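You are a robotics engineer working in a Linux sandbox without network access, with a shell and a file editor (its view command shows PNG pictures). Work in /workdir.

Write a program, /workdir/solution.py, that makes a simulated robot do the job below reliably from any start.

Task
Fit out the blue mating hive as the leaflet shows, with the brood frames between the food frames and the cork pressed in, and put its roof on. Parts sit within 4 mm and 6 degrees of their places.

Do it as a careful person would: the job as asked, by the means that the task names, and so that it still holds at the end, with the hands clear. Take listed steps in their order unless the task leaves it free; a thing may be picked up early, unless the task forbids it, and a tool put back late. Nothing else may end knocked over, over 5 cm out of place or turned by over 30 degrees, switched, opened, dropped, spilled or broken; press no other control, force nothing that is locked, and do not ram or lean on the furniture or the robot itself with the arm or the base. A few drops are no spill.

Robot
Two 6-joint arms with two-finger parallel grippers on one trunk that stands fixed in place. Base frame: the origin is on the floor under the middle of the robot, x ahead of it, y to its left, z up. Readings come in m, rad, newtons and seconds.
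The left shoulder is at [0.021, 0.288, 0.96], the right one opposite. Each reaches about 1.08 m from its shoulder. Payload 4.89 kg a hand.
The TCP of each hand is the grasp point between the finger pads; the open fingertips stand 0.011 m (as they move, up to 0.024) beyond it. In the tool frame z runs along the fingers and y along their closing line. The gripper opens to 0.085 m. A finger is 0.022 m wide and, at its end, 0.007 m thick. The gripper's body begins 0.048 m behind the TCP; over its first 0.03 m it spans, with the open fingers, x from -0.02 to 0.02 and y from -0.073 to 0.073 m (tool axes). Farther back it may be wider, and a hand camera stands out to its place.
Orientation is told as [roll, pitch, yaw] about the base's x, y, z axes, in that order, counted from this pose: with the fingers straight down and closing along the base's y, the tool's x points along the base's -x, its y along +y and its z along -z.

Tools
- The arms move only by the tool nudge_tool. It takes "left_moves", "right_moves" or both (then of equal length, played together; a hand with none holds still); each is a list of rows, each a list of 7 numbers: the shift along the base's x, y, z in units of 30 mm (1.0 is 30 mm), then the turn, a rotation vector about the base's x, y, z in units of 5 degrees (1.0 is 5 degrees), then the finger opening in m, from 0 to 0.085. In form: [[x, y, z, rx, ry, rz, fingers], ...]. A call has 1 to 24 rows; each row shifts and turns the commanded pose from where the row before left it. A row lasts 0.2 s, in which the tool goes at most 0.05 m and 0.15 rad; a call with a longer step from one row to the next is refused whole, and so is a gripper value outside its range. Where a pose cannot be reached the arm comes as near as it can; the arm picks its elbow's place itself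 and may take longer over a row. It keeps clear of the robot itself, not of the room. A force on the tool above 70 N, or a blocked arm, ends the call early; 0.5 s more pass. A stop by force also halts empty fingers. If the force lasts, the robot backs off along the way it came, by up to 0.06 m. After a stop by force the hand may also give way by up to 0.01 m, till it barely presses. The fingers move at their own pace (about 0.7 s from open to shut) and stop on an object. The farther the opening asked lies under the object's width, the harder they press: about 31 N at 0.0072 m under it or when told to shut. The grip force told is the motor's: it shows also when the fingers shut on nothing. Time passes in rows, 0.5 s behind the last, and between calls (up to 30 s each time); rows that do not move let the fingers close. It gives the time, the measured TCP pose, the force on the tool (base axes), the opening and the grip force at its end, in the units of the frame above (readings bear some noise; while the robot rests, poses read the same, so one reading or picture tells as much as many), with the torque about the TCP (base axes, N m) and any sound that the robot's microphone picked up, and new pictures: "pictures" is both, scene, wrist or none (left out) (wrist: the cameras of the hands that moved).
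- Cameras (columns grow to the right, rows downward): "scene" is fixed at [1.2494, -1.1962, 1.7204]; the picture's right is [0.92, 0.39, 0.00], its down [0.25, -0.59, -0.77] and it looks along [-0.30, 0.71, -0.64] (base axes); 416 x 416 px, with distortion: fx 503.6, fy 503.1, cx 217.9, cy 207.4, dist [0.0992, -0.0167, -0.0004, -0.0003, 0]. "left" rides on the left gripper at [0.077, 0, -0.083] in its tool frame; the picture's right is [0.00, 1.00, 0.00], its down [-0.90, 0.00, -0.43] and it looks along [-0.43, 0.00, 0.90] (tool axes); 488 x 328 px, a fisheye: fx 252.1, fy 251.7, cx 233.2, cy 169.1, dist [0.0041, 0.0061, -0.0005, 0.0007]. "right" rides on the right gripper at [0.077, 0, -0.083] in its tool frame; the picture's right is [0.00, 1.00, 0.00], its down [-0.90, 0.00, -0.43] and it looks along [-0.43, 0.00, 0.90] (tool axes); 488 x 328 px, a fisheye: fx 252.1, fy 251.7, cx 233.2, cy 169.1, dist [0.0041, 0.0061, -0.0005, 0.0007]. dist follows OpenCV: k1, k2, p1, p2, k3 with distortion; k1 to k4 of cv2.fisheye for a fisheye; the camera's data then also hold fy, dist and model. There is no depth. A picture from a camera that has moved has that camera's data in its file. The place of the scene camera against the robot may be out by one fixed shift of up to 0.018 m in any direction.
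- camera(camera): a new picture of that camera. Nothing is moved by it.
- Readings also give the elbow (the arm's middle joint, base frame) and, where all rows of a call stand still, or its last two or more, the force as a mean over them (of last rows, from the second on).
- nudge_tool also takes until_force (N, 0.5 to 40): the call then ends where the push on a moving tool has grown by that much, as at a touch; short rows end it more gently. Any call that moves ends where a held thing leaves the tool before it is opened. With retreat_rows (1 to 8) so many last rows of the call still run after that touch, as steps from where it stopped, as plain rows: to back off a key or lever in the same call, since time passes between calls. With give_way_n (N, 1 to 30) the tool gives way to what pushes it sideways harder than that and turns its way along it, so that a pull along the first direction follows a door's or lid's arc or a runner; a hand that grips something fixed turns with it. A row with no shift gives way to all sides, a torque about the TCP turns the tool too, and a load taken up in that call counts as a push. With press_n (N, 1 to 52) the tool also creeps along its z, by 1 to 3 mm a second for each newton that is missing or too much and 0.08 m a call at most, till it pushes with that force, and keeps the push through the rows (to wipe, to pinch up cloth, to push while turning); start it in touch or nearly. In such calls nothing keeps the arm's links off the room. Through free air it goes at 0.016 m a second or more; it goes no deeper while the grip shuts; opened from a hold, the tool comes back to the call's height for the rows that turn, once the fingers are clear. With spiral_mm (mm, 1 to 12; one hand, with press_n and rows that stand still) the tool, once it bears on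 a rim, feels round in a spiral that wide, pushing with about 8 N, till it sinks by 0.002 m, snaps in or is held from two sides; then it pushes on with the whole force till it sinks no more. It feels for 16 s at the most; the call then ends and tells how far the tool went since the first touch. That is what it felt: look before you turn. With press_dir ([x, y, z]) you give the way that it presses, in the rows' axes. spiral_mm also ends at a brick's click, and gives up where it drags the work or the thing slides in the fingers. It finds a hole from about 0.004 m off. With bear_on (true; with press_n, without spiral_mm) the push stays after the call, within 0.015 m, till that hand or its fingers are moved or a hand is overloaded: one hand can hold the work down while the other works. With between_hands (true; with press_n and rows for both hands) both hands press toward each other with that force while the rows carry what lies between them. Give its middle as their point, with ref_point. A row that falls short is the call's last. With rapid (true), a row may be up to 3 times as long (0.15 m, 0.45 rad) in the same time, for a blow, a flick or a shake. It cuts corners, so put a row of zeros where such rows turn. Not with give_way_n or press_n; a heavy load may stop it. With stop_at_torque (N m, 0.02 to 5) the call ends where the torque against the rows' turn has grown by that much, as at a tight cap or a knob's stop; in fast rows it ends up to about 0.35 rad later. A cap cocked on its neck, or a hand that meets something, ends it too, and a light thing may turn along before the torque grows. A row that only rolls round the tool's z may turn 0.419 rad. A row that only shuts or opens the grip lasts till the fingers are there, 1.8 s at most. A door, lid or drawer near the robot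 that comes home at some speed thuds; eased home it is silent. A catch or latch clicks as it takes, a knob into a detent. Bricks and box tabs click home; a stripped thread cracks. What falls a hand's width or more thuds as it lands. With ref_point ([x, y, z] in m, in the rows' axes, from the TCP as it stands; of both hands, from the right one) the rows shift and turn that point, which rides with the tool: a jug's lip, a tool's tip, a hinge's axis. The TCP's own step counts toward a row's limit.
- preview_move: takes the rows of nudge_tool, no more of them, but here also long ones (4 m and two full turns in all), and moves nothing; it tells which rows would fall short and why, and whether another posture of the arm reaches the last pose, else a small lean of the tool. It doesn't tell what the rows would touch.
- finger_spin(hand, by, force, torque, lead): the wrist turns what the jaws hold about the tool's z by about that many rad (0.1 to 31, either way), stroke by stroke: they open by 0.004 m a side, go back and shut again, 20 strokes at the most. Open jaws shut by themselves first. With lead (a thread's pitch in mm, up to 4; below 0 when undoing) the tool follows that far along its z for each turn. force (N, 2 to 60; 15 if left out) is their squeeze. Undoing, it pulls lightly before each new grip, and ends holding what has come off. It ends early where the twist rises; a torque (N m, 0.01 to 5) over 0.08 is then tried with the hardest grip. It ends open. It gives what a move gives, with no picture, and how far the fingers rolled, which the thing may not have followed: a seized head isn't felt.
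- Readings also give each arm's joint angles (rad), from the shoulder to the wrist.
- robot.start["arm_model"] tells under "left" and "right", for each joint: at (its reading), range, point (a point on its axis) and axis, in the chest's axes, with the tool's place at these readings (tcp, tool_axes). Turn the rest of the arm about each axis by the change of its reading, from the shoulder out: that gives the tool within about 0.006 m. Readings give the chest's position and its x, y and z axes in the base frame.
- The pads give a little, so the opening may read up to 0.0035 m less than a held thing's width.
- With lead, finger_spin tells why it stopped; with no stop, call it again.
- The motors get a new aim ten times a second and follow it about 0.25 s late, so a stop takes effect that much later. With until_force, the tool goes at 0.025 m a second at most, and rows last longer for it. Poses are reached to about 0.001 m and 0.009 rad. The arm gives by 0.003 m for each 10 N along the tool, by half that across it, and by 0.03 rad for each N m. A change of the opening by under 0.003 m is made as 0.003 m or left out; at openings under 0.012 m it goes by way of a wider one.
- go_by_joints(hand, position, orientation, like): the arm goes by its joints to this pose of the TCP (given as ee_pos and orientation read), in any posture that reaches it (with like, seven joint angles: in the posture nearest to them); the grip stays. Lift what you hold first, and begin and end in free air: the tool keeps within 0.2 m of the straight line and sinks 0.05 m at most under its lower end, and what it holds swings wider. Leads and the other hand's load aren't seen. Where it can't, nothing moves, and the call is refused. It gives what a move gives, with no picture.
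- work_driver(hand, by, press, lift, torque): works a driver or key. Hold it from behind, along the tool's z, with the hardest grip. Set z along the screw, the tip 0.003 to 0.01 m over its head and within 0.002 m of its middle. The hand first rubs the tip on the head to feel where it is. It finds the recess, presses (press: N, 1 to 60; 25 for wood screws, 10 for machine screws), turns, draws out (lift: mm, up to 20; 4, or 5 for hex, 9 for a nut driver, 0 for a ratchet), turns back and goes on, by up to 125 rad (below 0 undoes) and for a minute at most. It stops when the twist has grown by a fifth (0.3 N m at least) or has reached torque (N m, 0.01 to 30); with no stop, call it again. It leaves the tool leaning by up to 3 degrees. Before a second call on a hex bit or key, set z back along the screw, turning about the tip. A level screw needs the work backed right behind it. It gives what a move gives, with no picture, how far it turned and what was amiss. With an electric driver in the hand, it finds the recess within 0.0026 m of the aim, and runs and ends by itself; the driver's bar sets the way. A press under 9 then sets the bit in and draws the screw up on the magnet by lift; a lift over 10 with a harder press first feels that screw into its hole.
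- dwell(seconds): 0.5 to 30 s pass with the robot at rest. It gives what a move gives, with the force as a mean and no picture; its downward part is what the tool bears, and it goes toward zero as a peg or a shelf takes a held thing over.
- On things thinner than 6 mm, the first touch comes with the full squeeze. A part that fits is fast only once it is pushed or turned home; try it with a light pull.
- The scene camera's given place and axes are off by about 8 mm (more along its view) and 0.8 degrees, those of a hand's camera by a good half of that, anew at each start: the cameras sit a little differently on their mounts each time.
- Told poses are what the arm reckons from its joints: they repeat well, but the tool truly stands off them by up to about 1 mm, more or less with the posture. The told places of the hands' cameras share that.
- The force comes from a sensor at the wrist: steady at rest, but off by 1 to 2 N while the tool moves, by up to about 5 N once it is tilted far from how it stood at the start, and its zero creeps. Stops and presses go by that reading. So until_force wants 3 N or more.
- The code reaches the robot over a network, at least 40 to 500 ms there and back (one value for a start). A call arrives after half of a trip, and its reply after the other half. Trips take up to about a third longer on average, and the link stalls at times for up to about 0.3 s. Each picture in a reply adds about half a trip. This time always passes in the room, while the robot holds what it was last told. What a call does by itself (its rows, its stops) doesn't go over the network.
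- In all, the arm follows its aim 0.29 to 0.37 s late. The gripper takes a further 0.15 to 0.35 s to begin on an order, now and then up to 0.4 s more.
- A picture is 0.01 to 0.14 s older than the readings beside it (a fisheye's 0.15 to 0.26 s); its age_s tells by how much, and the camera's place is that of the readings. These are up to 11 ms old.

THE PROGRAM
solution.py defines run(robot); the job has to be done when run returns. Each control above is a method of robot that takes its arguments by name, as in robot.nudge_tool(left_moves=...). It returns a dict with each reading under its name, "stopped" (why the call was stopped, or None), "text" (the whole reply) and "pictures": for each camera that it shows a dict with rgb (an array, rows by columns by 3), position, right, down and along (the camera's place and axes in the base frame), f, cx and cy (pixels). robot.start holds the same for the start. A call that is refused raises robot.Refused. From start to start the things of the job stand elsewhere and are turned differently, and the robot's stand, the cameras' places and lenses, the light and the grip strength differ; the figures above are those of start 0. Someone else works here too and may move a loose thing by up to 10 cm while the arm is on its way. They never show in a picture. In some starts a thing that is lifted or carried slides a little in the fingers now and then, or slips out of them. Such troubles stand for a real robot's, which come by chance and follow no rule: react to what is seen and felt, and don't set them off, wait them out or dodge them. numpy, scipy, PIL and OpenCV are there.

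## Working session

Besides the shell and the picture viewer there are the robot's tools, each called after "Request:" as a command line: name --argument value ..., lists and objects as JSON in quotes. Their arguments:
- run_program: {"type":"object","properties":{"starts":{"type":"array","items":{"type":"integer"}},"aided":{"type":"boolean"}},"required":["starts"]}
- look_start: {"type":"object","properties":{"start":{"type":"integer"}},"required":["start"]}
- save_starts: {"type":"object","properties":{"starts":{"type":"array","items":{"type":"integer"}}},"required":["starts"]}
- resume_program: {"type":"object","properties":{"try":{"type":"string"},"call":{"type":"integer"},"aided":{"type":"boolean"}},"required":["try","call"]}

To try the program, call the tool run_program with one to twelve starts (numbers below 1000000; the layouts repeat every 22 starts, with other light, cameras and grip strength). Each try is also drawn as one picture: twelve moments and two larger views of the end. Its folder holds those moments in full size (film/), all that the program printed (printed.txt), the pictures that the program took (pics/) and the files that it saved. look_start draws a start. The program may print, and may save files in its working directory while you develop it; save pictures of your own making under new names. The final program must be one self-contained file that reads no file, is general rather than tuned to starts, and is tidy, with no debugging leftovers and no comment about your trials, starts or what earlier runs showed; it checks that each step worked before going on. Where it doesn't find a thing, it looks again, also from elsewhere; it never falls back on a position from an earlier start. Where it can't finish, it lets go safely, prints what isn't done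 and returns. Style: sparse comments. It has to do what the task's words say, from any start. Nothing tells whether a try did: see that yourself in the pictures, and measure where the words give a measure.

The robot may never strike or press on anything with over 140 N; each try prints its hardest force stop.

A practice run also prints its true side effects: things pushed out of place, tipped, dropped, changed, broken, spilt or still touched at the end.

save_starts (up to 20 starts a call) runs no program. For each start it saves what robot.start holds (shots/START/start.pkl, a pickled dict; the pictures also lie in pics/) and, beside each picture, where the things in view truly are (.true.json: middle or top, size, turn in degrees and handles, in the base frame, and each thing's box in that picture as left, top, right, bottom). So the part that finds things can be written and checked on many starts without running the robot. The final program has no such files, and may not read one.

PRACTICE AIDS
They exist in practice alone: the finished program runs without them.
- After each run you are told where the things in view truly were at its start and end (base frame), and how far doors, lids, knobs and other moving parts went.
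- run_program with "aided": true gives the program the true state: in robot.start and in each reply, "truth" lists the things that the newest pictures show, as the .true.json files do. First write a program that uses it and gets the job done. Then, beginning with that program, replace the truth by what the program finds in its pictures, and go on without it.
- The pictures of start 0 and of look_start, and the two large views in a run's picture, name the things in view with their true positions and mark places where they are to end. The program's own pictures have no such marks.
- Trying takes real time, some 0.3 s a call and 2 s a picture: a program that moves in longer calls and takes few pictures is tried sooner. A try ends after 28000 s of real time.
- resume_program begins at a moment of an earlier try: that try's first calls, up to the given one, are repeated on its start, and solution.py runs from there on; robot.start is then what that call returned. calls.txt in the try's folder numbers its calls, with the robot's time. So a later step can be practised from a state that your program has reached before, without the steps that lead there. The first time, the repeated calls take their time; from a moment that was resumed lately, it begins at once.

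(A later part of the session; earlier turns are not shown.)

```bash
cd /workdir && cat dev/src/30_vision.py dev/src/40_arm.py
```

```text
# ---------------------------------------------------------------- seeing

def fingertip(gap):
    """How far the fingertips stand beyond the TCP."""
    return np.sqrt(0.05715 ** 2 - (gap / 2 - 0.005) ** 2) - 0.0325


@functools.cache
def gripper(gap_mm, whole=False):
    """The hand in the tool frame; if whole, with its camera and the links that stand out when it is nearly shut."""
    half, tip = gap_mm / 2, fingertip(gap_mm * MM) / MM
    solids = [block(40, 80, -95, -48, 'grey'), block(76, 80, -200, -95, 'grey')]
    solids += [box(60, 100, -22, 22, -115, -78, 'grey')] * whole
    solids += [block(30, 104, -56, -44, 'grey'), block(30, 126, -82, -56, 'grey')] * whole
    for s in BOTH:
        solids += [block(22, 7, tip - 7, tip, 'grey', y=s * (half + 3.5)),
                   block(22, 13, tip - 37, tip - 7, 'grey', y=s * (half + 6.5)),
                   block(28, 34, tip - 62, tip - 37, 'grey', y=s * (half + 14)),
                   block(38, half + 30, -90, tip - 62, 'grey', y=s * (half / 2 + 28))]
    return Shape(solids, pitch=4)


class Thing:
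    """A shape at a pose. It moves along with what it rides on. Its level is its height if it is known to sit flat."""

    def __init__(self, name, shape, pose=None, level=None):
        self.name, self.shape, self.local, self.level, self.carrier = name, shape, pose, level, None

    @property
    def pose(self):
        return self.carrier.pose @ self.local if self.carrier else self.local

    @pose.setter
    def pose(self, T):
        self.local = inv(self.carrier.pose) @ T if self.carrier else T

    @property
    def corners(self):
        return apply(self.pose, self.shape.corners)

    @property
    def middle(self):
        return apply(self.pose, self.shape.middle)

    def ride(self, carrier):
        pose, self.carrier = self.pose, carrier
        self.pose = pose

    def at(self, pose):
        return Thing(self.name, self.shape, pose)

    def hides(self, eye, points):
        local = inv(self.pose)
        return self.shape.hides(apply(local, eye), apply(local, points))

    def distance(self, points):
        return self.shape.distance(apply(inv(self.pose), points))

    def clearance(self, other):
        """The gap between the two, exact enough when it is small."""
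        a, b = self.corners, other.corners
        apart = np.maximum(a.min(0) - b.max(0), b.min(0) - a.max(0)).max()
        if apart > 0.02:
            return apart
        T = inv(other.pose) @ self.pose
        return min(other.shape.gap(apply(T, self.shape.edges[:, :3])),
                   self.shape.gap(apply(inv(T), other.shape.edges[:, :3])))

    def runs_into(self, other, shifts):
        """Whether it cuts into the other at any of these shifts. Where the two touch already does not count."""
        for a, b, sign, touching in ((self, other, 1, MM), (other, self, -1, 5 * MM)):
            points = apply(inv(b.pose) @ a.pose, a.shape.edges[::2, :3])
            points = points[b.shape.distance(points) > touching]
            if b.shape.gap((points + (sign * shifts @ b.pose[:3, :3])[:, None]).reshape(-1, 3)) < -2.5 * MM:
                return True
        return False


class View:
    """A picture. The mount, which may be shared and changed, corrects the camera's told place."""

    def __init__(self, picture, mount=None, hands=()):
        self.rgb = np.asarray(picture['rgb'], np.float32)
        self.lens = picture
        self.told = shift(*picture['position'])
        self.told[:3, :3] = Rotation.from_matrix(np.transpose([picture[k] for k in ('right', 'down', 'along')])).as_matrix()
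        self.mount = np.eye(4) if mount is None else mount
        self.hands = list(hands)
        hue, saturation, value = cv2.split(cv2.cvtColor(cv2.GaussianBlur(self.rgb, (0, 0), 0.6), cv2.COLOR_RGB2HSV))
        glare = np.clip((value - 195) / 45, 0, 1)
        likeness = []
        for h0, h1, s0, s1, pales in COLOURS.values():
            h1, s0 = h1 + 22 * pales * glare, s0 * (1 - 0.55 * pales * glare)
            off_hue = np.maximum(abs((hue - (h0 + h1) / 2 + 180) % 360 - 180) - (h1 - h0) / 2, 0)
            off_saturation = np.maximum(np.maximum(s0 - saturation, saturation - s1), 0)
            likeness.append(np.exp(-(off_hue / (3 + 0.12 * (h1 - h0))) ** 2 - (off_saturation / 0.08) ** 2))
        dark, blown = (80 - value) / 70, (np.median(self.rgb, -1) - 225) / 35
        self.likeness = np.maximum(likeness, np.clip(np.maximum(dark, blown), 0, 0.6)).astype(np.float32)

    @property
    def pose(self):
        return self.told @ self.mount

    def moved(self, T):
        """The same camera and hand after a motion, to foresee what it will show."""
        view = copy.copy(self)
        view.told, view.hands = T @ self.told, [thing.at(T @ thing.pose) for thing in self.hands]
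        return view

    def project(self, points):
        x, y, z = np.moveaxis(apply(inv(self.pose), points), -1, 0)
        k = self.lens['dist']
        if self.lens['model'] == 'fisheye':
            r = np.hypot(x, y) + 1e-12
            t = np.arctan2(r, z)
            s = t * np.polyval([*k[::-1], 1], t * t) / r
            u, v = x * s, y * s
        else:
            x, y = x / z, y / z
            r2 = np.minimum(x * x + y * y, 1)
            s = np.polyval([k[4], k[1], k[0], 1], r2)
            u = x * s + 2 * k[2] * x * y + k[3] * (r2 + 2 * x * x)
            v = y * s + 2 * k[3] * x * y + k[2] * (r2 + 2 * y * y)
        return np.stack([self.lens['f'] * u + self.lens['cx'], self.lens['fy'] * v + self.lens['cy']], -1).astype(np.float32)

    def shows(self, points, owner=None, others=()):
        """Which points of the owner are in sight. What they merely touch does not hide them."""
        uv = self.project(points)
        seen = ((uv > 3) & (uv < np.array(self.rgb.shape[1::-1]) - 4)).all(-1)
        seen &= norm(uv - [self.lens['cx'], self.lens['cy']]) < 1.02 * self.lens['f']
        eye = self.pose[:3, 3]
        rays = unit(points - eye)
        for thing in [*self.hands, *others, *[owner] * bool(owner)]:
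            middle = thing.middle - eye
            near = seen & (middle @ middle - (rays @ middle) ** 2 < thing.shape.radius ** 2)
            if near.any():
                seen[near] = ~thing.hides(eye, points[near] - rays[near] * 0.003 * (thing in others))
        return seen

    def like(self, uv, codes, rise=1.0):
        """How well the pixels match the colours with these codes. A face that does not look up may be tinged."""
        col, row = (np.clip(np.rint(uv[..., i]).astype(int), 0, self.rgb.shape[1 - i] - 1) for i in (0, 1))
        return np.maximum(self.likeness[codes.astype(int), row, col], 0.35 * (1 - np.clip(rise, 0, 1)))


Trace = collections.namedtuple('Trace', 'place strength share points pull outline')


def sample(image, uv):
    return cv2.remap(image, uv, None, cv2.INTER_LINEAR, borderMode=cv2.BORDER_REPLICATE)


def trace(view, thing, others, reach):
    """For each visible edge point: the steps in the picture across it, and its pixels per metre across it."""
    E, R, eye = thing.shape.edges, thing.pose[:3, :3], view.pose[:3, 3]
    points = apply(thing.pose, E[:, :3])
    along, n, m = (E[:, i:i + 3] @ R.T for i in (3, 6, 9))
    ray = unit(points - eye)
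    front = np.stack([(n * ray).sum(1), (m * ray).sum(1)]) < 0
    outline = front[0] != front[1]
    keep = (outline | front[0] & ((n * m).sum(1) < 0.7)) & (norm(np.cross(along, ray)) > 0.25)
    keep[keep] = view.shows(points[keep], thing, others)
    if not keep.any():
        return None
    points, outline, codes = points[keep], outline[keep, None], E[keep, 12, None]
    across = unit(np.cross(along, ray))[keep]
    across *= np.where((across * (n + m)[keep]).sum(1) < 0, -1, 1)[:, None]
    pixel = norm(points - eye)[:, None] / view.lens['f']
    offsets = np.arange(-reach - 2, reach + 2.1, 0.5)
    line = points[:, None] + (across * pixel)[:, None] * offsets[:, None]
    aside = (unit(np.cross(ray[keep], across)) * pixel)[:, None]
    uv = view.project(line)
    colour = (sample(view.rgb, uv) + sample(view.rgb, view.project(line + aside))
              + sample(view.rgb, view.project(line - aside))) / 3
    slope = norm(colour[:, 2:] - colour[:, :-2]) / (colour[:, 1:-1].mean(-1) + 60)
    before, here, after = slope[:, 2:-4], slope[:, 3:-3], slope[:, 4:-2]
    inner = view.like(uv[:, :-8], codes, np.where(front[0], n[:, 2], m[:, 2])[keep, None])
    outer = view.like(uv[:, 8:], codes)
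    match = np.where(outline, (0.2 + 0.8 * inner) * (1 - 0.4 * outer), 0.1 + 0.3 * (inner + outer))
    strength = ((here >= before) & (here > after)) * here ** 2 / (here ** 2 + 0.08 ** 2) * match
    place = offsets[4:-4] + 0.25 * np.clip((after - before) / np.maximum(2 * here - before - after, 1e-6), -1, 1)
    share = np.minimum(thing.shape.pitch * norm(np.cross(along, ray))[keep, None] / pixel / 4, 1)
    return Trace(place, strength, share, points, across / pixel, outline[:, 0])


def leverage(traced, frame):
    """How small shifts and turns in the frame's axes move the traced edges."""
    return np.c_[traced.pull @ frame[:3, :3], np.cross(traced.points - frame[:3, 3], traced.pull) @ frame[:3, :3]]


def nudge(delta):
    return shift(*delta[:3]) @ turn(*delta[3:])


def departure(T):
    return np.r_[T[:3, 3], rotvec(T)]


def fit(thing, views, others, slack, reaches=(6, 4, 3, 2), pivot=None, calibrate=False):
    """Lays the thing's edges on those in the pictures.

    The slack is its doubt in mm and degrees, in the base's axes or the pivot's.
    """
    found = thing.at(thing.pose)
    if pivot is None:
        pivot = inv(thing.pose) @ shift(*thing.pose[:3, 3])
    doubt = np.r_[slack, [4, 4, 8, 0.5, 0.5, 0.5] if calibrate else [1e-3] * 6] * np.tile(np.repeat([MM, DEG], 3), 2)
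    for reach in reaches:
        rows = [(t.place, t.strength, t.share, np.c_[leverage(t, found.pose @ pivot), -leverage(t, view.pose)])
                for view in views if (t := trace(view, found, others, reach))]
        if not rows:
            break
        place, strength, share, slopes = map(np.concatenate, zip(*rows))
        gone = np.r_[departure(inv(thing.pose @ pivot) @ found.pose @ pivot), departure(views[0].mount) * calibrate]
        delta = np.zeros(12)
        for width in np.geomspace(reach / 2, max(0.6, reach / 6), 8):
            weight = strength * np.exp(-0.5 * ((place - (slopes @ delta)[:, None]) / width) ** 2)
            weight *= share / (weight.sum(1, keepdims=True) + 0.3) / (2 * width) ** 2
            delta = np.linalg.solve(slopes.T * weight.sum(1) @ slopes + np.diag(doubt ** -2),
                                    slopes.T @ (weight * place).sum(1) - gone / doubt ** 2)
        found.pose = found.pose @ pivot @ nudge(delta[:6]) @ inv(pivot)
        if calibrate:
            views[0].mount[:] = views[0].mount @ nudge(delta[6:])
    return found


def agreement(thing, views, others=()):
    """How well the pictures bear out the thing's outline and colour, from 0 to 1."""
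    edge, face, facing = [], [], 0
    for view in views:
        if t := trace(view, thing, others, 2):
            edge += list((t.strength * np.exp(-0.5 * (t.place / 1.2) ** 2)).max(1)[t.outline])
        skin = thing.shape.skin
        points, normals = apply(thing.pose, skin[:, :3]), skin[:, 3:6] @ thing.pose[:3, :3].T
        seen = (normals * unit(view.pose[:3, 3] - points)).sum(1) > 0.2
        facing += seen.sum()
        seen[seen] = view.shows(points[seen], thing, others)
        face += list(view.like(view.project(points[seen]), skin[seen, 6], normals[seen, 2]))
    return np.mean(edge) * np.mean(face) * min(1, 8 * len(face) / facing) if edge and face else 0.0


def search(shape, rests, views, others, centre, radius, count=4):
    """Likely poses near the centre for a shape that lies as in one of the rests, from its look from above."""
    rests = [shift(*-apply(rest, shape.middle)[:2]) @ rest for rest in rests]
    extent = max(norm(apply(rest, shape.corners)[:, :2]).max() for rest in rests)
    cell = np.clip(extent / 15, 2 * MM, 6 * MM)
    n, pad = int(radius / cell), int(extent / cell) + 2
    axis = np.arange(-n - pad, n + pad + 1) * cell
    ground = np.stack(np.meshgrid(axis + centre[0], axis + centre[1], indexing='ij'), -1)

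    @functools.cache
    def layer(level):
        points = np.dstack([ground, np.full(ground.shape[:2], level * cell)])
        coarse = points[::4, ::4]
        seen = [cv2.resize(view.shows(coarse.reshape(-1, 3), None, others).reshape(coarse.shape[:2]).astype(np.float32),
                           points.shape[:2]) > 0.99 for view in views]
        return [view.project(points) for view in views], np.array(seen)

    def blend(maps, seen):
        return (((np.array(maps) * seen).sum(0) + 0.02) / (seen.sum(0) + 0.1)).astype(np.float32)

    @functools.cache
    def colour_map(level, code):
        places, seen = layer(level)
        return blend([view.like(uv, np.array(code)) for view, uv in zip(views, places)], seen)

    @functools.cache
    def step_map(level, eighth):
        places, seen = layer(level)
        d = 1.3 * np.array([-np.sin(eighth * np.pi / 8), np.cos(eighth * np.pi / 8)])
        maps = []
        for view, uv in zip(views, places):
            flat = cv2.GaussianBlur(sample(view.rgb, uv), (0, 0), 0.6)
            a, b = (cv2.warpAffine(flat, np.array([[1, 0, s * d[1]], [0, 1, s * d[0]]]), flat.shape[:2]) for s in BOTH)
            step = norm(a - b) / (flat.mean(-1) + 60)
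            maps.append(step ** 2 / (step ** 2 + 0.25 ** 2))
        return blend(maps, seen)

    def gather(source, points, kinds):
        total = np.zeros((2 * n + 1, 2 * n + 1), np.float32)
        for (i, j, level), kind in zip(np.rint(points / cell).astype(int).tolist(), kinds.tolist()):
            total += source(level, kind)[pad + i:pad + i + len(total), pad + j:pad + j + len(total)]
        return total / len(points)

    found = []
    for rest in rests:
        up = rest[2, :3]
        skin, edges = shape.from_above(up)
        turns = 72 if not shape.round else 1 if abs(up[2]) > 0.99 else 24
        poses = [turn(z=2 * np.pi * k / turns) @ rest for k in range(turns)]
        scores = []
        for T in poses:
            along = edges[:, 3:6] @ T[:3, :3].T
            eighths = np.rint(np.arctan2(along[:, 1], along[:, 0]) * 8 / np.pi).astype(int) % 8
            scores.append(gather(colour_map, apply(T, skin[:, :3]), skin[:, 6])
                          * gather(step_map, apply(T, edges[:, :3]), eighths))
        scores = np.array(scores)
        for _ in range(count):
            k, i, j = np.unravel_index(scores.argmax(), scores.shape)
            found.append((scores[k, i, j], shift(*ground[i + pad, j + pad]) @ poses[k]))
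            scores[np.arange(k - 4, k + 5) % turns, max(i - 4, 0):i + 5, max(j - 4, 0):j + 5] = 0
    return [pose for _, pose in sorted(found, key=first, reverse=True)]


def rated_fits(thing, poses, views, others, slack, **options):
    """The agreement and the pose of each fit that begins at one of these poses and is not on a twin of the thing."""
    twins = [other.middle for other in others if other.shape is thing.shape]
    fits = [fit(thing.at(pose), views, others, slack, **options) for pose in poses]
    return [(agreement(found, views, others), found.pose) for found in fits
            if all(norm(found.middle - twin) > 0.012 for twin in twins)]


def best(rated):
    return max(rated, key=first, default=(0, None))


# ---------------------------------------------------------------- the arm

class Arm:
    ROLL_LIMIT = 170 * DEG
    SPARE = 0.005

    def __init__(self, robot, side):
        self.robot, self.side = robot, side
        model = robot.start['arm_model'][side]
        point, axis = np.array(model['point']), np.array(model['axis'])
        tcp, tool_z = np.array(model['tcp']), np.array(model['tool_axes'][2])
        self.base = point[0] + robot.start['chest position']
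        self.offset = (point[5] - point[0]) @ axis[1]
        self.upper = norm(np.cross(point[3] - point[1], axis[1]))
        self.fore = norm(np.cross(point[4] - point[3], axis[1]))
        self.wrist = abs((point[6] - point[5]) @ axis[5])
        self.tool = (tcp - point[5]) @ tool_z
        self.grip = 0.085
        self.read(robot.start)

    def read(self, reply):
        self.reply = reply
        self.pose = shift(*reply[self.side + '_ee_pos'])
        self.pose[:3, :3] = Rotation.from_euler('xyz', reply[self.side + '_orientation']).as_matrix() @ DOWN[:3, :3]
        self.gap = reply[self.side + '_finger_gap']
        self.stopped = reply['stopped']

    def wrist_joints(self, T):
        """The middles of the wrist's housings at a tool pose, from the hand inward, and the arm's bearing."""
        last = T[:3, 3] - self.tool * T[:3, 2]
        w = last - self.base
        bearing = np.arctan2(w[1], w[0]) - np.arcsin(np.clip(self.offset / norm(w[:2]), -1, 1))
        side = np.array([-np.sin(bearing), np.cos(bearing), 0])
        middle = last - self.wrist * unit(np.cross(T[:3, 2], side))
        return np.array([last, middle, middle - self.offset * side]), bearing

    def posture(self, T):
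        """Spare reach, the wrist's roll and the arm's bearing at a tool pose."""
        (last, middle, inner), bearing = self.wrist_joints(T)
        roll = np.arctan2(np.cross(middle - last, T[:3, 0]) @ T[:3, 2], (middle - last) @ T[:3, 0])
        return self.upper + self.fore - norm(inner - self.base), roll, bearing

    def reaches(self, *poses, spare=SPARE):
        for T in poses:
            left, roll, _ = self.posture(T)
            cramped = T[0, 3] < 0.25 or norm((self.wrist_joints(T)[0][2] - self.base)[:2]) < 0.2
            if left <= spare or abs(roll) > self.ROLL_LIMIT or cramped:
                return False
        return True

    def outward(self, point):
        return unit((point - self.base) * [1, 1, 0])

    def drawn_in(self, T):
        """The pose moved toward the shoulder as far as it takes to reach it."""
        inward = -self.outward(T[:3, 3])
        while (spare := self.posture(T)[0]) < self.SPARE:
            T = shift(*inward * (self.SPARE - spare + MM)) @ T
        return T

    def heading(self, T):
        """A pose as position, yaw counted within the wrist's range, and swing."""
        _, roll, bearing = self.posture(T)
        yaw = bearing - roll + wrap(yaw_of(T @ DOWN) - bearing + roll)
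        return np.r_[T[:3, 3], yaw, rotvec(turn(z=-yaw) @ T @ DOWN)[:2]]

    def line(self, A, B, step=0.04):
        a, b = self.heading(A), self.heading(B)
        n = max(1, int(np.ceil(max(norm(b[:3] - a[:3]) / step, norm(b[3:] - a[3:]) / 0.13))))
        states = [a + (b - a) * k / n for k in range(1, n + 1)]
        return [shift(*s[:3]) @ turn(z=s[3]) @ turn(s[4], s[5]) @ DOWN for s in states]

    def send(self, steps, hold=0, look=False, **options):
        """Plays (shift, rotation vector) steps; stops at the first call that is cut short."""
        rows = [[*map(float, d / 0.03), *map(float, w / (5 * DEG)), float(self.grip)] for d, w in steps]
        rows += [[0.0] * 6 + [float(self.grip)]] * max(hold, 2 * look)
        for i in range(0, len(rows), 24):
            if look and i + 24 >= len(rows):
                options['pictures'] = 'wrist'
            self.read(self.robot.nudge_tool(**{self.side + '_moves': rows[i:i + 24]}, **options))
            if 'left the tool' in (self.stopped or ''):
                raise Trouble('it slipped out of the fingers')
            if self.stopped:
                break

    def move(self, *poses, grip=None, step=0.04, **options):
        if grip is not None:
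            self.grip = grip
        path = [self.pose]
        for T in poses:
            path += self.line(path[-1], T, step)
        self.send([(B[:3, 3] - A[:3, 3], rotvec(B @ inv(A))) for A, B in zip(path, path[1:])], **options)

    def slide(self, d, step=0.02, **options):
        """A straight shift of the commanded pose."""
        n = max(1, int(np.ceil(norm(d) / step)))
        self.send([(np.asarray(d) / n, np.zeros(3))] * n, **options)

    def fingers(self, grip, **options):
        self.grip = grip
        self.send([], hold=4, **options)
```

```bash
cd /workdir && cat dev/src/50_parts.py; sed -n 1,380p dev/src/60_job.py
```

```text
# ---------------------------------------------------------------- the parts

# point: where to grip (mm); yaw: the closing line's turn from the part's y (degrees); width: the part's width there;
# depth: how far the fingertips go beyond the point; cost: how much less it is liked, counted in degrees of lean;
# tip: a further turn about the part's y.
Hold = collections.namedtuple('Hold', 'point yaw width depth cost tip', defaults=[0, 0])
Plan = collections.namedtuple('Plan', 'grasp width opening kind way seat windings', defaults=[None, ()])


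class Part(Thing):
    """A part with its seat on a base.

    mouth: the height (mm) for the last look before it goes in. leeway: how high (mm) it may stop and still be in.
    tolerance: how far (mm) its worst corner may be seen from its place.
    turns: the ways round that it fits. rests: how it can lie on a table. sway: how far (degrees) it may stand askew.
    bevel: how much farther (mm) from the camera its rounded edges make it look in the hand.
    """

    def __init__(self, name, shape, base, seat, holds, mouth, leeway=3, tolerance=4.5, turns=(0, 180),
                 rests=(np.eye(4),), sway=1, bevel=0):
        super().__init__(name, shape)
        self.base, self.seat, self.holds, self.rests, self.sway = base, seat, holds, rests, sway
        self.mouth, self.leeway, self.tolerance, self.bevel = mouth * MM, leeway * MM, tolerance * MM, bevel * MM
        self.spins = [turn(z=angle * DEG) for angle in (range(0, 360, 15) if shape.round else turns)]
        self.home, self.tumbled, self.tried = None, False, collections.Counter()

    def seats(self):
        return [self.seat @ spin for spin in self.spins]

    def entry(self, seat):
        """Where the part is let go. The slide goes part way into its guides, leaning off the wall."""
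        return seat @ mm(0, 1, 24) @ turn(x=4 * DEG) if self.shape is SLIDE else seat

    def nearest_seat(self):
        """The way to sit that is most like its present pose, in the base frame."""
        pose = inv(self.base.pose) @ self.pose
        seats = [self.seat @ turn(z=yaw_of(pose))] if self.shape.round else self.seats()
        return self.base.pose @ min(seats, key=lambda seat: norm(rotvec(inv(seat) @ pose)))

    def miss(self):
        """How far its worst corner is from where it belongs."""
        return norm(self.corners - apply(self.nearest_seat(), self.shape.corners)).max()


def kit(hive):
    """The parts in the leaflet's order. The hive's entrance is at its -y side."""
    def either_way(point, yaw, *rest):
        return [Hold(point, yaw, *rest), Hold(point, yaw + 180, *rest)]

    def all_round(point, *rest):
        return [Hold(point, yaw, *rest) for yaw in range(0, 360, 15)]

    def spare(points, yaw, width, depth, tip=0):
        return [hold for point in points for hold in either_way(point, yaw, width, depth, 100, tip)]

    def frame(name, shape, x, handle=12, bar=20, body=16):
        holds = either_way((0, 0, 17), 0, 30, 7) + either_way((0, 0, 17), 90, handle, 6, 80)
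        holds += spare([(0, y, 5) for y in (-55, -32, 32, 55)], 90, bar, 8)
        holds += spare([(0, -62, 4), (0, 62, 4)], 90, 8, 6, tip=90)
        holds += spare([(0, -44, -40), (0, 44, -40), (0, 0, -71)], 90, body, 12)
        flat = [turn(y=s * np.pi / 2) for s in BOTH]
        return Part(name, shape, hive, mm(x, 0, LEDGE), holds, mouth=37, rests=flat, bevel=0.6)

    slide_holds = [Hold((0, -7, 59), 90, 28, 6), Hold((0, -7, 59), 270, 28, 6, 40), *either_way((0, -7, 52), 90, 28, 0, 60)]
    slide_holds += spare([(0, 0, 58), (-14, 0, 25), (14, 0, 25), (0, 0, 8)], 0, 4, 8)
    feeder_holds = either_way((17.5, 0, 1), 90, 3, 8) + either_way((-17.5, 0, 1), 90, 3, 8)
    feeder_holds += spare([(0, -51, 3), (0, 51, 3)], 0, 16, 4)
    feeder_holds += spare([(0, y, z) for y in (-36, 0, 36) for z in (-52, -2)], 90, 38, 8)
    lid_holds = either_way((0, 0, 11), 0, 26, 6) + either_way((0, 0, 11), 90, 12, 6, 30)
    lid_holds += spare([(0, y, -2) for y in (-36, 0, 36)], 90, 38, 8)
    cover_holds = either_way((0, 0, 14), 0, 14, 5) + either_way((0, 0, 14), 90, 44, 5, 8)
    holder_holds = all_round((0, 0, 6), 20, 4) + all_round((0, 0, -12), 11, 4, 100)
    cork_holds = all_round((0, 0, 6), 30, 4) + all_round((0, 0, -10), 20, 8, 100)
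    roof_holds = either_way((0, 0, 48), 0, 14, 7) + either_way((0, 0, 48), 90, 58, 7, 8)

    feeder = Part('feeder', FEEDER, hive, mm(-69.6, 0, LEDGE), feeder_holds, mouth=37)
    cover = Part('inner cover', COVER, hive, mm(0, 0, RIM), cover_holds, mouth=12, leeway=2, turns=(0,), sway=2, bevel=0.6)
    return [
        Part('entrance slide', SLIDE, hive, mm(0, -68.6, 10), slide_holds, mouth=14, leeway=5, turns=(0,),
             rests=[np.eye(4), turn(x=-np.pi / 2)]),
        feeder,
        Part('feeder lid', LID, feeder, mm(0, 0, 8), lid_holds, mouth=14, leeway=1.8, tolerance=3, sway=8),
        frame('queen excluder', EXCLUDER, -42.8, handle=8, bar=8, body=4),
        frame('first brood frame', BROOD, 10.2),
        frame('second brood frame', BROOD, 41.2),
        frame('first food frame', FOOD, -20.8),
        frame('second food frame', FOOD, 72.1),
        cover,
        Part('queen cell holder', HOLDER, cover, mm(56.2, 32, 7), holder_holds, mouth=28, leeway=5,
             rests=[np.eye(4), turn(y=74 * DEG)], bevel=0.6),
        Part('cork', CORK, cover, mm(-60, 0, 7), cork_holds, mouth=15, leeway=5.5, tolerance=5.5,
             rests=[np.eye(4), turn(y=53 * DEG)]),
        Part('roof', ROOF, cover, mm(0, 0, -10), roof_holds, mouth=30, leeway=8, tolerance=8, sway=2),
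    ]


# ---------------------------------------------------------------- the job

def steepest(T):
    """The steepest way along which the fingers can pass what is between them."""
    return unit(UP - T[:3, 1] * T[2, 1])


class Job:
    GLIMPSED, FOUND = 0.15, 0.3
    TRIES, PATIENCE = 12, 1200
    BUMP = 8
    LEANS = (-2, 2, *range(-60, 61, 5))
    ROUND = ((-135, 0.3, -15), (-45, 0.22, -5), (45, 0.3, -10), (135, 0.22, -5))
    ROOMS = ((14, 0), (8, 0), (8, 5), (8, -5), (8, 8), (8, -8))
    DITHER = ((0, 0), (1.2, 0), (-1.2, 0), (0, 1.2), (0, -1.2), (2.4, 0), (-2.4, 0), (1.5, 1.5), (-1.5, -1.5),
              (1.5, -1.5), (-1.5, 1.5), (0, 2.4), (0, -2.4), (3.6, 0), (-3.6, 0))

    def __init__(self, robot):
        self.robot = robot
        self.arm = Arm(robot, 'right')
        self.mount = np.eye(4)
        self.camera = inv(self.arm.pose) @ View(robot.start['pictures']['right']).told
        self.hand = Thing('hand', gripper(85), self.arm.pose)
        self.hive, self.rack = Thing('hive', HIVE, level=TABLE), Thing('rack', LOADED_RACK, level=TABLE)
        self.leaflet = Thing('leaflet', LEAFLET, level=TABLE)
        self.parts = kit(self.hive)
        self.anchor = self.hive
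        self.held = self.grip = self.source = self.doubted = self.table = None

    def others(self, *things):
        return [t for t in (self.hive, self.rack, self.leaflet, *self.parts) if t.local is not None and t not in things]

    def over_table(self, points):
        """How far the points lie within the sure part of the table: among the things on it, or just behind the rack."""
        return -(np.atleast_2d(points)[:, :2] @ self.table[:, :2].T + self.table[:, 2]).max()

    def room(self, place, part):
        """The level distance from a place to the nearest thing that stands up there, other than the part."""
        solid = np.concatenate([apply(other.pose, other.shape.edges[::2, :3]) for other in self.others(part)])
        return norm(solid[solid[:, 2] > TABLE + 0.01, :2] - place[:2]).min()

    def floor_at(self, point):
        return TABLE + BOARD * MM * (abs(apply(inv(self.rack.pose), point)[:2]).max() < 0.124)

    # -------- moving about

    def lifted(self, T, load=None):
        """The pose lifted till the hand and its load (points in the tool frame) pass over everything."""
        if load is None:
            load = apply(self.held.local, self.held.shape.corners) if self.held else np.empty((0, 3))
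        top = max(thing.corners[:, 2].max() for thing in self.others(self.held, self.leaflet)) + 0.02
        return shift(z=max(0, top - apply(T, np.r_[gripper(20).corners, load])[:, 2].min())) @ T

    def raised(self, T, load=None):
        """The same, but tilted outward a little where the arm would fall short up there."""
        axis = np.cross(self.arm.outward(T[:3, 3]), UP)
        for tilt in range(0, 15, 2):
            P = self.lifted(shift(*T[:3, 3]) @ turn(*axis * tilt * DEG) @ shift(*-T[:3, 3]) @ T, load)
            if self.arm.posture(P)[0] > Arm.SPARE:
                break
        return P

    def travel(self, T, grip=None, look=False):
        """Up, over and down to the pose; slowly and by feel where that is down among things."""
        start, end = self.raised(self.arm.pose), self.raised(T)
        path = [self.arm.drawn_in(start), *(self.arm.drawn_in(self.lifted(P)) for P in self.arm.line(start, end)), end]
        low = end[2, 3] - T[2, 3] > 0.005
        self.arm.move(*path, *[T] * (not low), grip=grip, look=look and not low)
        if low and not self.arm.stopped:
            self.arm.move(T, look=look, until_force=self.BUMP)
        if self.arm.stopped or norm((self.arm.pose - T)[:3, 3]) > 0.02:
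            raise Trouble('the arm did not get where it was sent')

    def view(self):
        """The picture that came with the last move."""
        self.hand.pose = self.arm.pose
        fingers = Thing('hand', gripper(round(self.arm.gap / MM)), self.arm.pose)
        return View(self.arm.reply['pictures']['right'], self.mount, [fingers])

    def viewpoint(self, target, yaw, distance, lean=0.0):
        """A pose from which the camera looks at the target; the hand tilts outward where it must."""
        for tilt in range(0, 60, 5):
            T = turn(*np.cross(self.arm.outward(target), UP) * tilt * DEG) @ hand(yaw, lean)
            T = self.lifted(shift(*(target - apply(T @ self.camera, [0, 0, distance]))) @ T)
            if self.arm.posture(T)[0] > Arm.SPARE:
                break
        return T if self.arm.reaches(T) and self.clear(T, 0.085, self.others(self.held)) else None

    def look_from(self, *poses):
        views = []
        for T in poses:
            if T is not None:
                with contextlib.suppress(Trouble):
                    self.travel(T, look=True)
                    views.append(self.view())
        return views

    # -------- finding things

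    def survey(self):
        """Finds the hive, calibrates the hand camera on it, and finds the rack and the parts."""
        Arm(self.robot, 'left').move(shift(0.42, 0.45, 1.2) @ hand())
        scene, *wrists = ([View(self.robot.start['pictures'][name])] for name in ('scene', 'left', 'right'))
        for self.hive.pose in self.sightings(self.hive, scene, *wrists):
            if views := self.calibrate():
                break
        else:
            raise Hopeless('the hive was not found')

        guesses = search(LEAFLET, FLAT, scene + views, [self.hive], self.hive.middle, 0.5, count=60)
        facing = [P for P in guesses if P[:3, 1] @ unit(P[:3, 3] - self.hive.middle) > 0.7]
        score, pose = best(rated_fits(self.leaflet, facing[:10], views, [self.hive], (30, 30, 1, 0.1, 0.1, 10),
                                      reaches=(12, 8, 4, 3)))
        self.leaflet.pose = pose if score > self.FOUND else None

        close = self.find_rack(self.sightings(self.rack, scene, views))
        for part in self.parts:
            seen, near, radius = (views + close, self.hive, 0.5) if part.shape in BULKY else (close, self.rack, 0.3)
            rests = part.rests if part.shape is HOLDER else [np.eye(4)]
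            least = self.FOUND if part.shape in (LID, HOLDER, CORK) else self.GLIMPSED
            score = self.match(part, self.usual_poses(part, seen, near.middle, radius, rests), seen, least)
            if part.shape in BULKY and score < 1.3 * self.FOUND:
                with contextlib.suppress(Hopeless):
                    self.find(part)
            if part.local is not None and self.floor_at(part.middle) > TABLE:
                part.ride(self.rack)
        corners = np.concatenate([thing.corners for thing in (*self.others(), self.rack.at(self.rack.pose @ mm(y=140)))])
        self.table = ConvexHull(corners[corners[:, 2] < TABLE + 0.03, :2]).equations

    def sightings(self, thing, *groups):
        """The three likeliest places on the table for the thing, each as some group of pictures shows it."""
        others, rated, poses = self.others(thing, self.leaflet), [], []
        for views in groups:
            guesses = search(thing.shape, FLAT, views, others, (0.7, -0.1), 0.7, count=6)
            rated += rated_fits(thing, guesses, views, others, (30, 30, 10, 1, 1, 10), reaches=(12, 8, 4, 3, 2))
        for _, pose in sorted(rated, key=first, reverse=True):
            if all(norm((pose - other)[:2, 3]) > 0.1 for other in poses):
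                poses.append(upright(pose))
        return poses[:3]

    def calibrate(self):
        """Fits the hive and the camera's mount to pictures from all round; gives these if they agree."""
        hive = self.hive
        for _ in range(3):
            middle = apply(hive.pose, [0, 0, RIM * MM])
            bearing = self.arm.posture(shift(*middle) @ hand())[2]
            views = self.look_from(*(self.viewpoint(middle, bearing + yaw * DEG, distance, lean * DEG)
                                     for yaw, distance, lean in self.ROUND))
            guesses = [mm(*aside) @ hive.pose for aside in itertools.product((-20, 0, 20), repeat=2)]
            guesses += [P for view in views for P in search(HIVE, FLAT, [view], [], middle, 0.15, 3)]
            singles = [best(rated_fits(hive, guesses, [view], [], (20, 20, 10, 1, 1, 10), reaches=(12, 6, 3)))
                       for view in views]
            yaw = yaw_of(best(singles)[1])
            middle = np.median([pose[:2, 3] for _, pose in singles], 0)
            trials = []
            for flip in (0, np.pi):
                self.mount[:] = np.eye(4)
                found = fit(hive.at(shift(*middle, TABLE) @ turn(z=yaw + flip)), views, [],
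                            (8, 8, 0.3, 0.1, 0.1, 8), (14, 8, 4, 3, 2), calibrate=True)
                trials.append(([agreement(found, [view]) for view in views], found.pose, self.mount.copy()))
            scores, hive.pose, self.mount[:] = max(trials, key=lambda trial: sum(trial[0]))
            if min(scores) > 0.45 * max(*scores, 0.55):
                return views
        return None

    def find_rack(self, sightings):
        """Looks at the likely places from close by till the loaded rack is seen; gives the picture that shows it."""
        rack, found = self.rack, [(0, None, None)]
        for rack.pose, yaw in itertools.product(sightings, (90, 0, 180, 270)):
            if close := self.look_from(self.viewpoint(rack.middle, yaw_of(rack.pose) + yaw * DEG, 0.36, -20 * DEG)):
                guesses = search(rack.shape, FLAT, close, [], rack.middle, 0.15)
                found += [(*rated, close) for rated in self.fits(rack, guesses, close)]
            if best(found)[0] > self.FOUND:
                break
        score, pose, close = best(found)
        if score < self.GLIMPSED:
            raise Hopeless('the rack was not found')
        rack.pose, rack.shape = pose, RACK
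        return close

    def fits(self, thing, guesses, views):
        """Rated fits that keep to what is known of how the thing stands."""
        within = functools.partial(rated_fits, thing, guesses, views, self.others(thing))
        if thing.level is None:
            sway = 10 if thing.tumbled else thing.sway
            return within((8, 8, max(1.5 if thing.shape.round else 3, sway / 2), sway, sway, 6))
        shifted = [] if thing.carrier else within((8, 8, 1, 0.15, 0.15, 6))
        return within((1.5, 1.5, 0.5, 0.15, 0.15, 0.7)) + [(score - 0.03, pose) for score, pose in shifted]

    def match(self, thing, guesses, views, least):
        """Takes the best fit from these guesses as the thing's pose, if the pictures bear it out."""
        score, pose = best(self.fits(thing, guesses, views))
        if score > least:
            thing.pose = pose
        return score if score > least else 0

    def refit(self, thing, views, least=GLIMPSED):
        """Brings a pose up to date where the thing has hardly moved; tells how surely it is still there."""
        return self.match(thing, [thing.pose if thing.level is None else upright(thing.pose, thing.level)], views, least)

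    def follow(self, thing, views):
        """The same for a thing that stands flat and may have been shifted."""
        score = self.refit(thing, views)
        if score > self.FOUND or not views:
            return score
        guesses = search(thing.shape, [shift(z=thing.level)], views, [], thing.middle, 0.2, 3)
        guesses = [P @ turn(z=np.pi * (abs(wrap(yaw_of(P) - yaw_of(thing.pose))) > np.pi / 2)) for P in guesses]
        return self.match(thing, guesses, views, max(1.5 * score, self.GLIMPSED)) or score

    def usual_poses(self, part, views, centre, radius, rests):
        """Where the part may stand in the rack, or lie flat in one of these ways."""
        if part.shape in (FEEDER, EXCLUDER, BROOD, FOOD):
            return [self.rack.pose @ mm(x, 54.5, RAIL) for x in RACK_SLOTS]
        if part.shape is SLIDE:
            return [self.rack.pose @ mm(-21.5, -85, BOARD)]
        rests = [part.shape.resting(rest, TABLE + 0.005) for rest in rests]
        poses = search(part.shape, rests, views, self.others(part), centre, radius, 3)
        return [part.shape.resting(P, self.floor_at(P[:3, 3])) if part.shape.round else P for P in poses]

    @staticmethod
    def likelihood(thing, others):
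        """Zero unless the table, a board or another thing bears it; else the share of it that is outside other things."""
        height = thing.corners[:, 2].min() - TABLE
        if height < -0.005 or height > 0.013 and all(thing.clearance(other) > 0.004 for other in others):
            return 0
        inner = apply(thing.pose, thing.shape.skin[:, :3] - 1.5 * MM * thing.shape.skin[:, 3:6])
        return np.all([other.distance(inner) > 0 for other in others], 0).mean()

    def rummage(self, part, views, centre, radius):
        """Rated poses for a part that may lie any way up, on the table or on top of something."""
        if not views:
            return []
        shape, others, pivot, part.tumbled = part.shape, self.others(part), shift(*part.shape.middle), False

        def weighed(fits, weight, tumbled):
            return [(score * weight * self.likelihood(part.at(pose), others), pose, tumbled) for score, pose in fits
                    if norm((apply(pose, shape.middle) - centre)[:2]) < 1.5 * radius]

        def loose(poses):
            fits = rated_fits(part, poses, views, others, (15, 15, 15, 20, 20, 20), reaches=(10, 7, 5, 4, 3, 2), pivot=pivot)
            fits = [(score, pose @ turn(z=np.pi * (shape is SLIDE and pose[2, 1] > 0.5))) for score, pose in fits]
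            return weighed(fits, 0.7 if part.home is None else 1, True)

        usual = self.usual_poses(part, views, centre, radius, part.rests) + [part.base.pose @ part.seat]
        rated = weighed(self.fits(part, usual, views), 1.1, False)
        if part.home is None and best(rated)[0] > 1.3 * self.FOUND:
            return rated
        tips = [turn(y=tilt * DEG) @ turn(z=side * DEG) for tilt in range(0, 181, 30)
                for side in range(0, 1 if shape.round or tilt % 180 == 0 else 180, 30)]
        last = [] if part.local is None else [part.pose, shape.resting(part.pose, TABLE + 0.005)]
        guesses = [mm(*aside) @ pose for pose in last for aside in itertools.product((-12, 0, 12), repeat=2)]
        for height in (4, 50, 100, 130):
            rests = [shape.resting(tip, TABLE + height * MM) for tip in tips]
            guesses += search(shape, rests, views, others, centre, radius, 2)[:24 if height < 10 else 8]
        guesses += [P @ turn(z=np.pi) for P in guesses if shape is COVER]
        rated += loose(guesses)
        score, pose, _ = max(rated, key=first, default=(0, None, None))
        if self.GLIMPSED < score < 1.2 * self.FOUND and not shape.round:
            thin = np.eye(3)[np.ptp(shape.corners, axis=0).argmin()]
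            rated += loose([pose @ pivot @ turn(*thin * angle * DEG) @ inv(pivot) for angle in range(20, 360, 20)])
        return rated

    def outlooks(self, thing):
        """Poses from which to look at the thing's last place, the best first."""
        distance = 0.22 + 0.7 * thing.shape.radius
        skin = thing.shape.skin[::3]
        points, normals = apply(thing.pose, skin[:, :3]), skin[:, 3:6] @ thing.pose[:3, :3].T
        rated = []
        for k in range(4):
            T = self.viewpoint(thing.middle, yaw_of(thing.pose) + (k + 0.5) * np.pi / 2, distance, 5 * DEG)
            if T is not None:
                eye = (T @ self.camera)[:3, 3]
                area = np.maximum((normals * unit(eye - points)).sum(1), 0)
                for other in self.others(self.held):
                    area[other.hides(eye, points)] = 0
                spin = abs(self.arm.posture(T)[1] - self.arm.posture(self.arm.pose)[1])
                rated.append((area.sum() * (1 - 0.04 * spin), T))
        return [T for _, T in sorted(rated, key=first, reverse=True)]

    def leads(self, part):
        """Poses that the part seems to have, from pictures of its last place and then of the table all round."""
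        given = []

        def new(score, pose):
            middle = apply(pose, part.shape.middle)
            return all(score > 1.2 * then or norm(middle - place) > 0.03 for then, place in given)

        for near in [part] * (part.local is not None) + [self.rack, self.hive]:
            sides = [near.pose @ turn(z=k * np.pi / 2) for k in range(4)]
            views = self.look_from(*self.outlooks(part) if near is part else
                                   (self.viewpoint(apply(P, [-0.13, 0, 0]), yaw_of(P), 0.35, -15 * DEG) for P in sides))
            if norm((near.middle - self.rack.middle)[:2]) < 0.15:
                self.follow(self.rack, views)
            rated = sorted(self.rummage(part, views, near.middle, 0.2 if near is part else 0.35), key=first, reverse=True)
            fresh = ((score, pose) for score, pose, _ in rated if score > self.GLIMPSED and new(score, pose))
            for score, pose in itertools.islice(fresh, 2):
                given.append((score, apply(pose, part.shape.middle)))
                yield pose

    def find(self, part, doubt=0):
        """Looks till the part is seen, the more keenly the greater the doubt; gives the pictures that show it."""
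        views = [] if part.local is None or doubt else self.look_from(*self.outlooks(part)[:1])
        if views and self.refit(part, views, self.FOUND):
            return views
        found = [(0, None, None, None)]
        for part.pose in self.leads(part):
            views = self.look_from(*self.outlooks(part))
            found += [(*rated, views) for rated in self.rummage(part, views, part.middle, 0.03)]
            if best(found)[0] > self.FOUND + 0.025 * min(doubt, 5):
                break
        score, pose, tumbled, views = best(found)
        if score < self.GLIMPSED:
            raise Hopeless(f'the {part.name} was not found')
        part.pose, part.tumbled = pose, tumbled
        return views

    # -------- planning a grip

    def clear(self, T, opening, things):
        """Whether there is room for the hand and the wrist at the pose."""
        body = Thing('hand', gripper(round(opening / MM), whole=True), T)
        wrist, _ = self.arm.wrist_joints(T)
        if body.corners[:, 2].min() < TABLE + 0.5 * MM or wrist[:, 2].min() < TABLE + 0.07:
            return False
        return all(body.clearance(thing) > 0.8 * MM and thing.distance(wrist).min() > 0.065 for thing in things)

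    def passable(self, T, load=None):
        return self.arm.reaches(T, shift(*steepest(T) * 0.02) @ T, self.raised(T, load))

    def way_out(self, T, opening, things, part=None, may_catch=False):
        """A shift from the pose after which the hand, with the part or without, can go straight up; or None."""
        load = apply(inv(T), part.corners) if part else None
        if not (self.passable(T, load) and self.clear(T, opening, things)):
            return None
        for length, angle in [(0.03, 0), *itertools.product((0.06, 0.12), (30, -30, 55, -55, 80, -80))]:
            way = apply(turn(*T[:3, 1] * angle * DEG), steepest(T) * length)
            path = np.r_[spread(length, 0.008) * way, way + spread(0.12, 0.008) * UP * 0.12]
            if ((not angle or self.passable(shift(*way) @ T, load))
                    and all(self.clear(shift(*step) @ T, opening, things + [part] * bool(part)) for step in path[::2])
                    and not any(part.runs_into(thing, path) for thing in things if may_catch)):
                return way
        return None

    def suits(self, part, plan, pose, opening):
        """Whether the hand, with this grip, can bring the part straight down to the pose."""
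        T = pose @ plan.grasp
        return (tilt_of(T @ DOWN) < 62 * DEG and self.passable(T, apply(inv(plan.grasp), part.shape.corners))
                and all(self.clear(shift(*steepest(T) * d) @ T, opening, self.others(part)) for d in (0, 0.015, 0.04, 0.07)))

    def grips(self, part, pose, holds, leans, straight=True):
        """The grips that can take the part at this pose, and lift it out straight if asked; the most upright first."""
        roll = self.arm.posture(self.arm.pose)[1]
        options = []
        for hold, lean in itertools.product(holds, leans):
            aim = mm(*hold.point) @ turn(y=hold.tip * DEG) @ hand(hold.yaw * DEG, lean * DEG)
            pick = pose @ aim
            if tilt_of(pick @ DOWN) < 55 * DEG and abs(pick[2, 1]) < 0.7 and self.arm.reaches(pick, spare=-0.02):
                cost = hold.cost + 1.4 * np.hypot(tilt_of(pick @ DOWN) / DEG, lean) + 60 * abs(pick[2, 1])
                cost += 0.3 * abs(self.arm.posture(pick)[1] - roll)
                cost += 20 * norm((part.base.pose @ part.seat @ aim @ self.camera - self.hive.pose)[:2, 3])
                if part.shape in (LID, HOLDER, CORK):
                    eye = (pick @ self.camera)[:3, 3] + UP * 0.045
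                    cost += 60 * sum(t.hides(eye, part.at(pose).corners[::5]).mean() for t in (self.rack, self.hive))
                kind = hold, round(lean / 20)
                options.append((cost + 12 * part.tried[kind], hold, kind, aim))
        there, patience = part.at(pose), time.process_time() + 20
        may_catch = straight and (tilt_of(pose) > 8 * DEG or there.middle[2] < TABLE + 0.03)
        for (room, aside), (_, hold, kind, aim) in itertools.product(self.ROOMS, sorted(options, key=first)):
            if time.process_time() > patience:
                return
            width = hold.width * MM
            for depth in range(hold.depth, -2, -2):
                grasp = aim @ mm(aside, 0, depth) @ shift(z=-fingertip(width))
                if self.clear(pose @ grasp, width + 0.004, [there]):
                    way = self.way_out(pose @ grasp, width + room * MM, self.others(part), there, may_catch)
                    if way is not None:
                        yield Plan(grasp, width, width + room * MM, kind, way)
```

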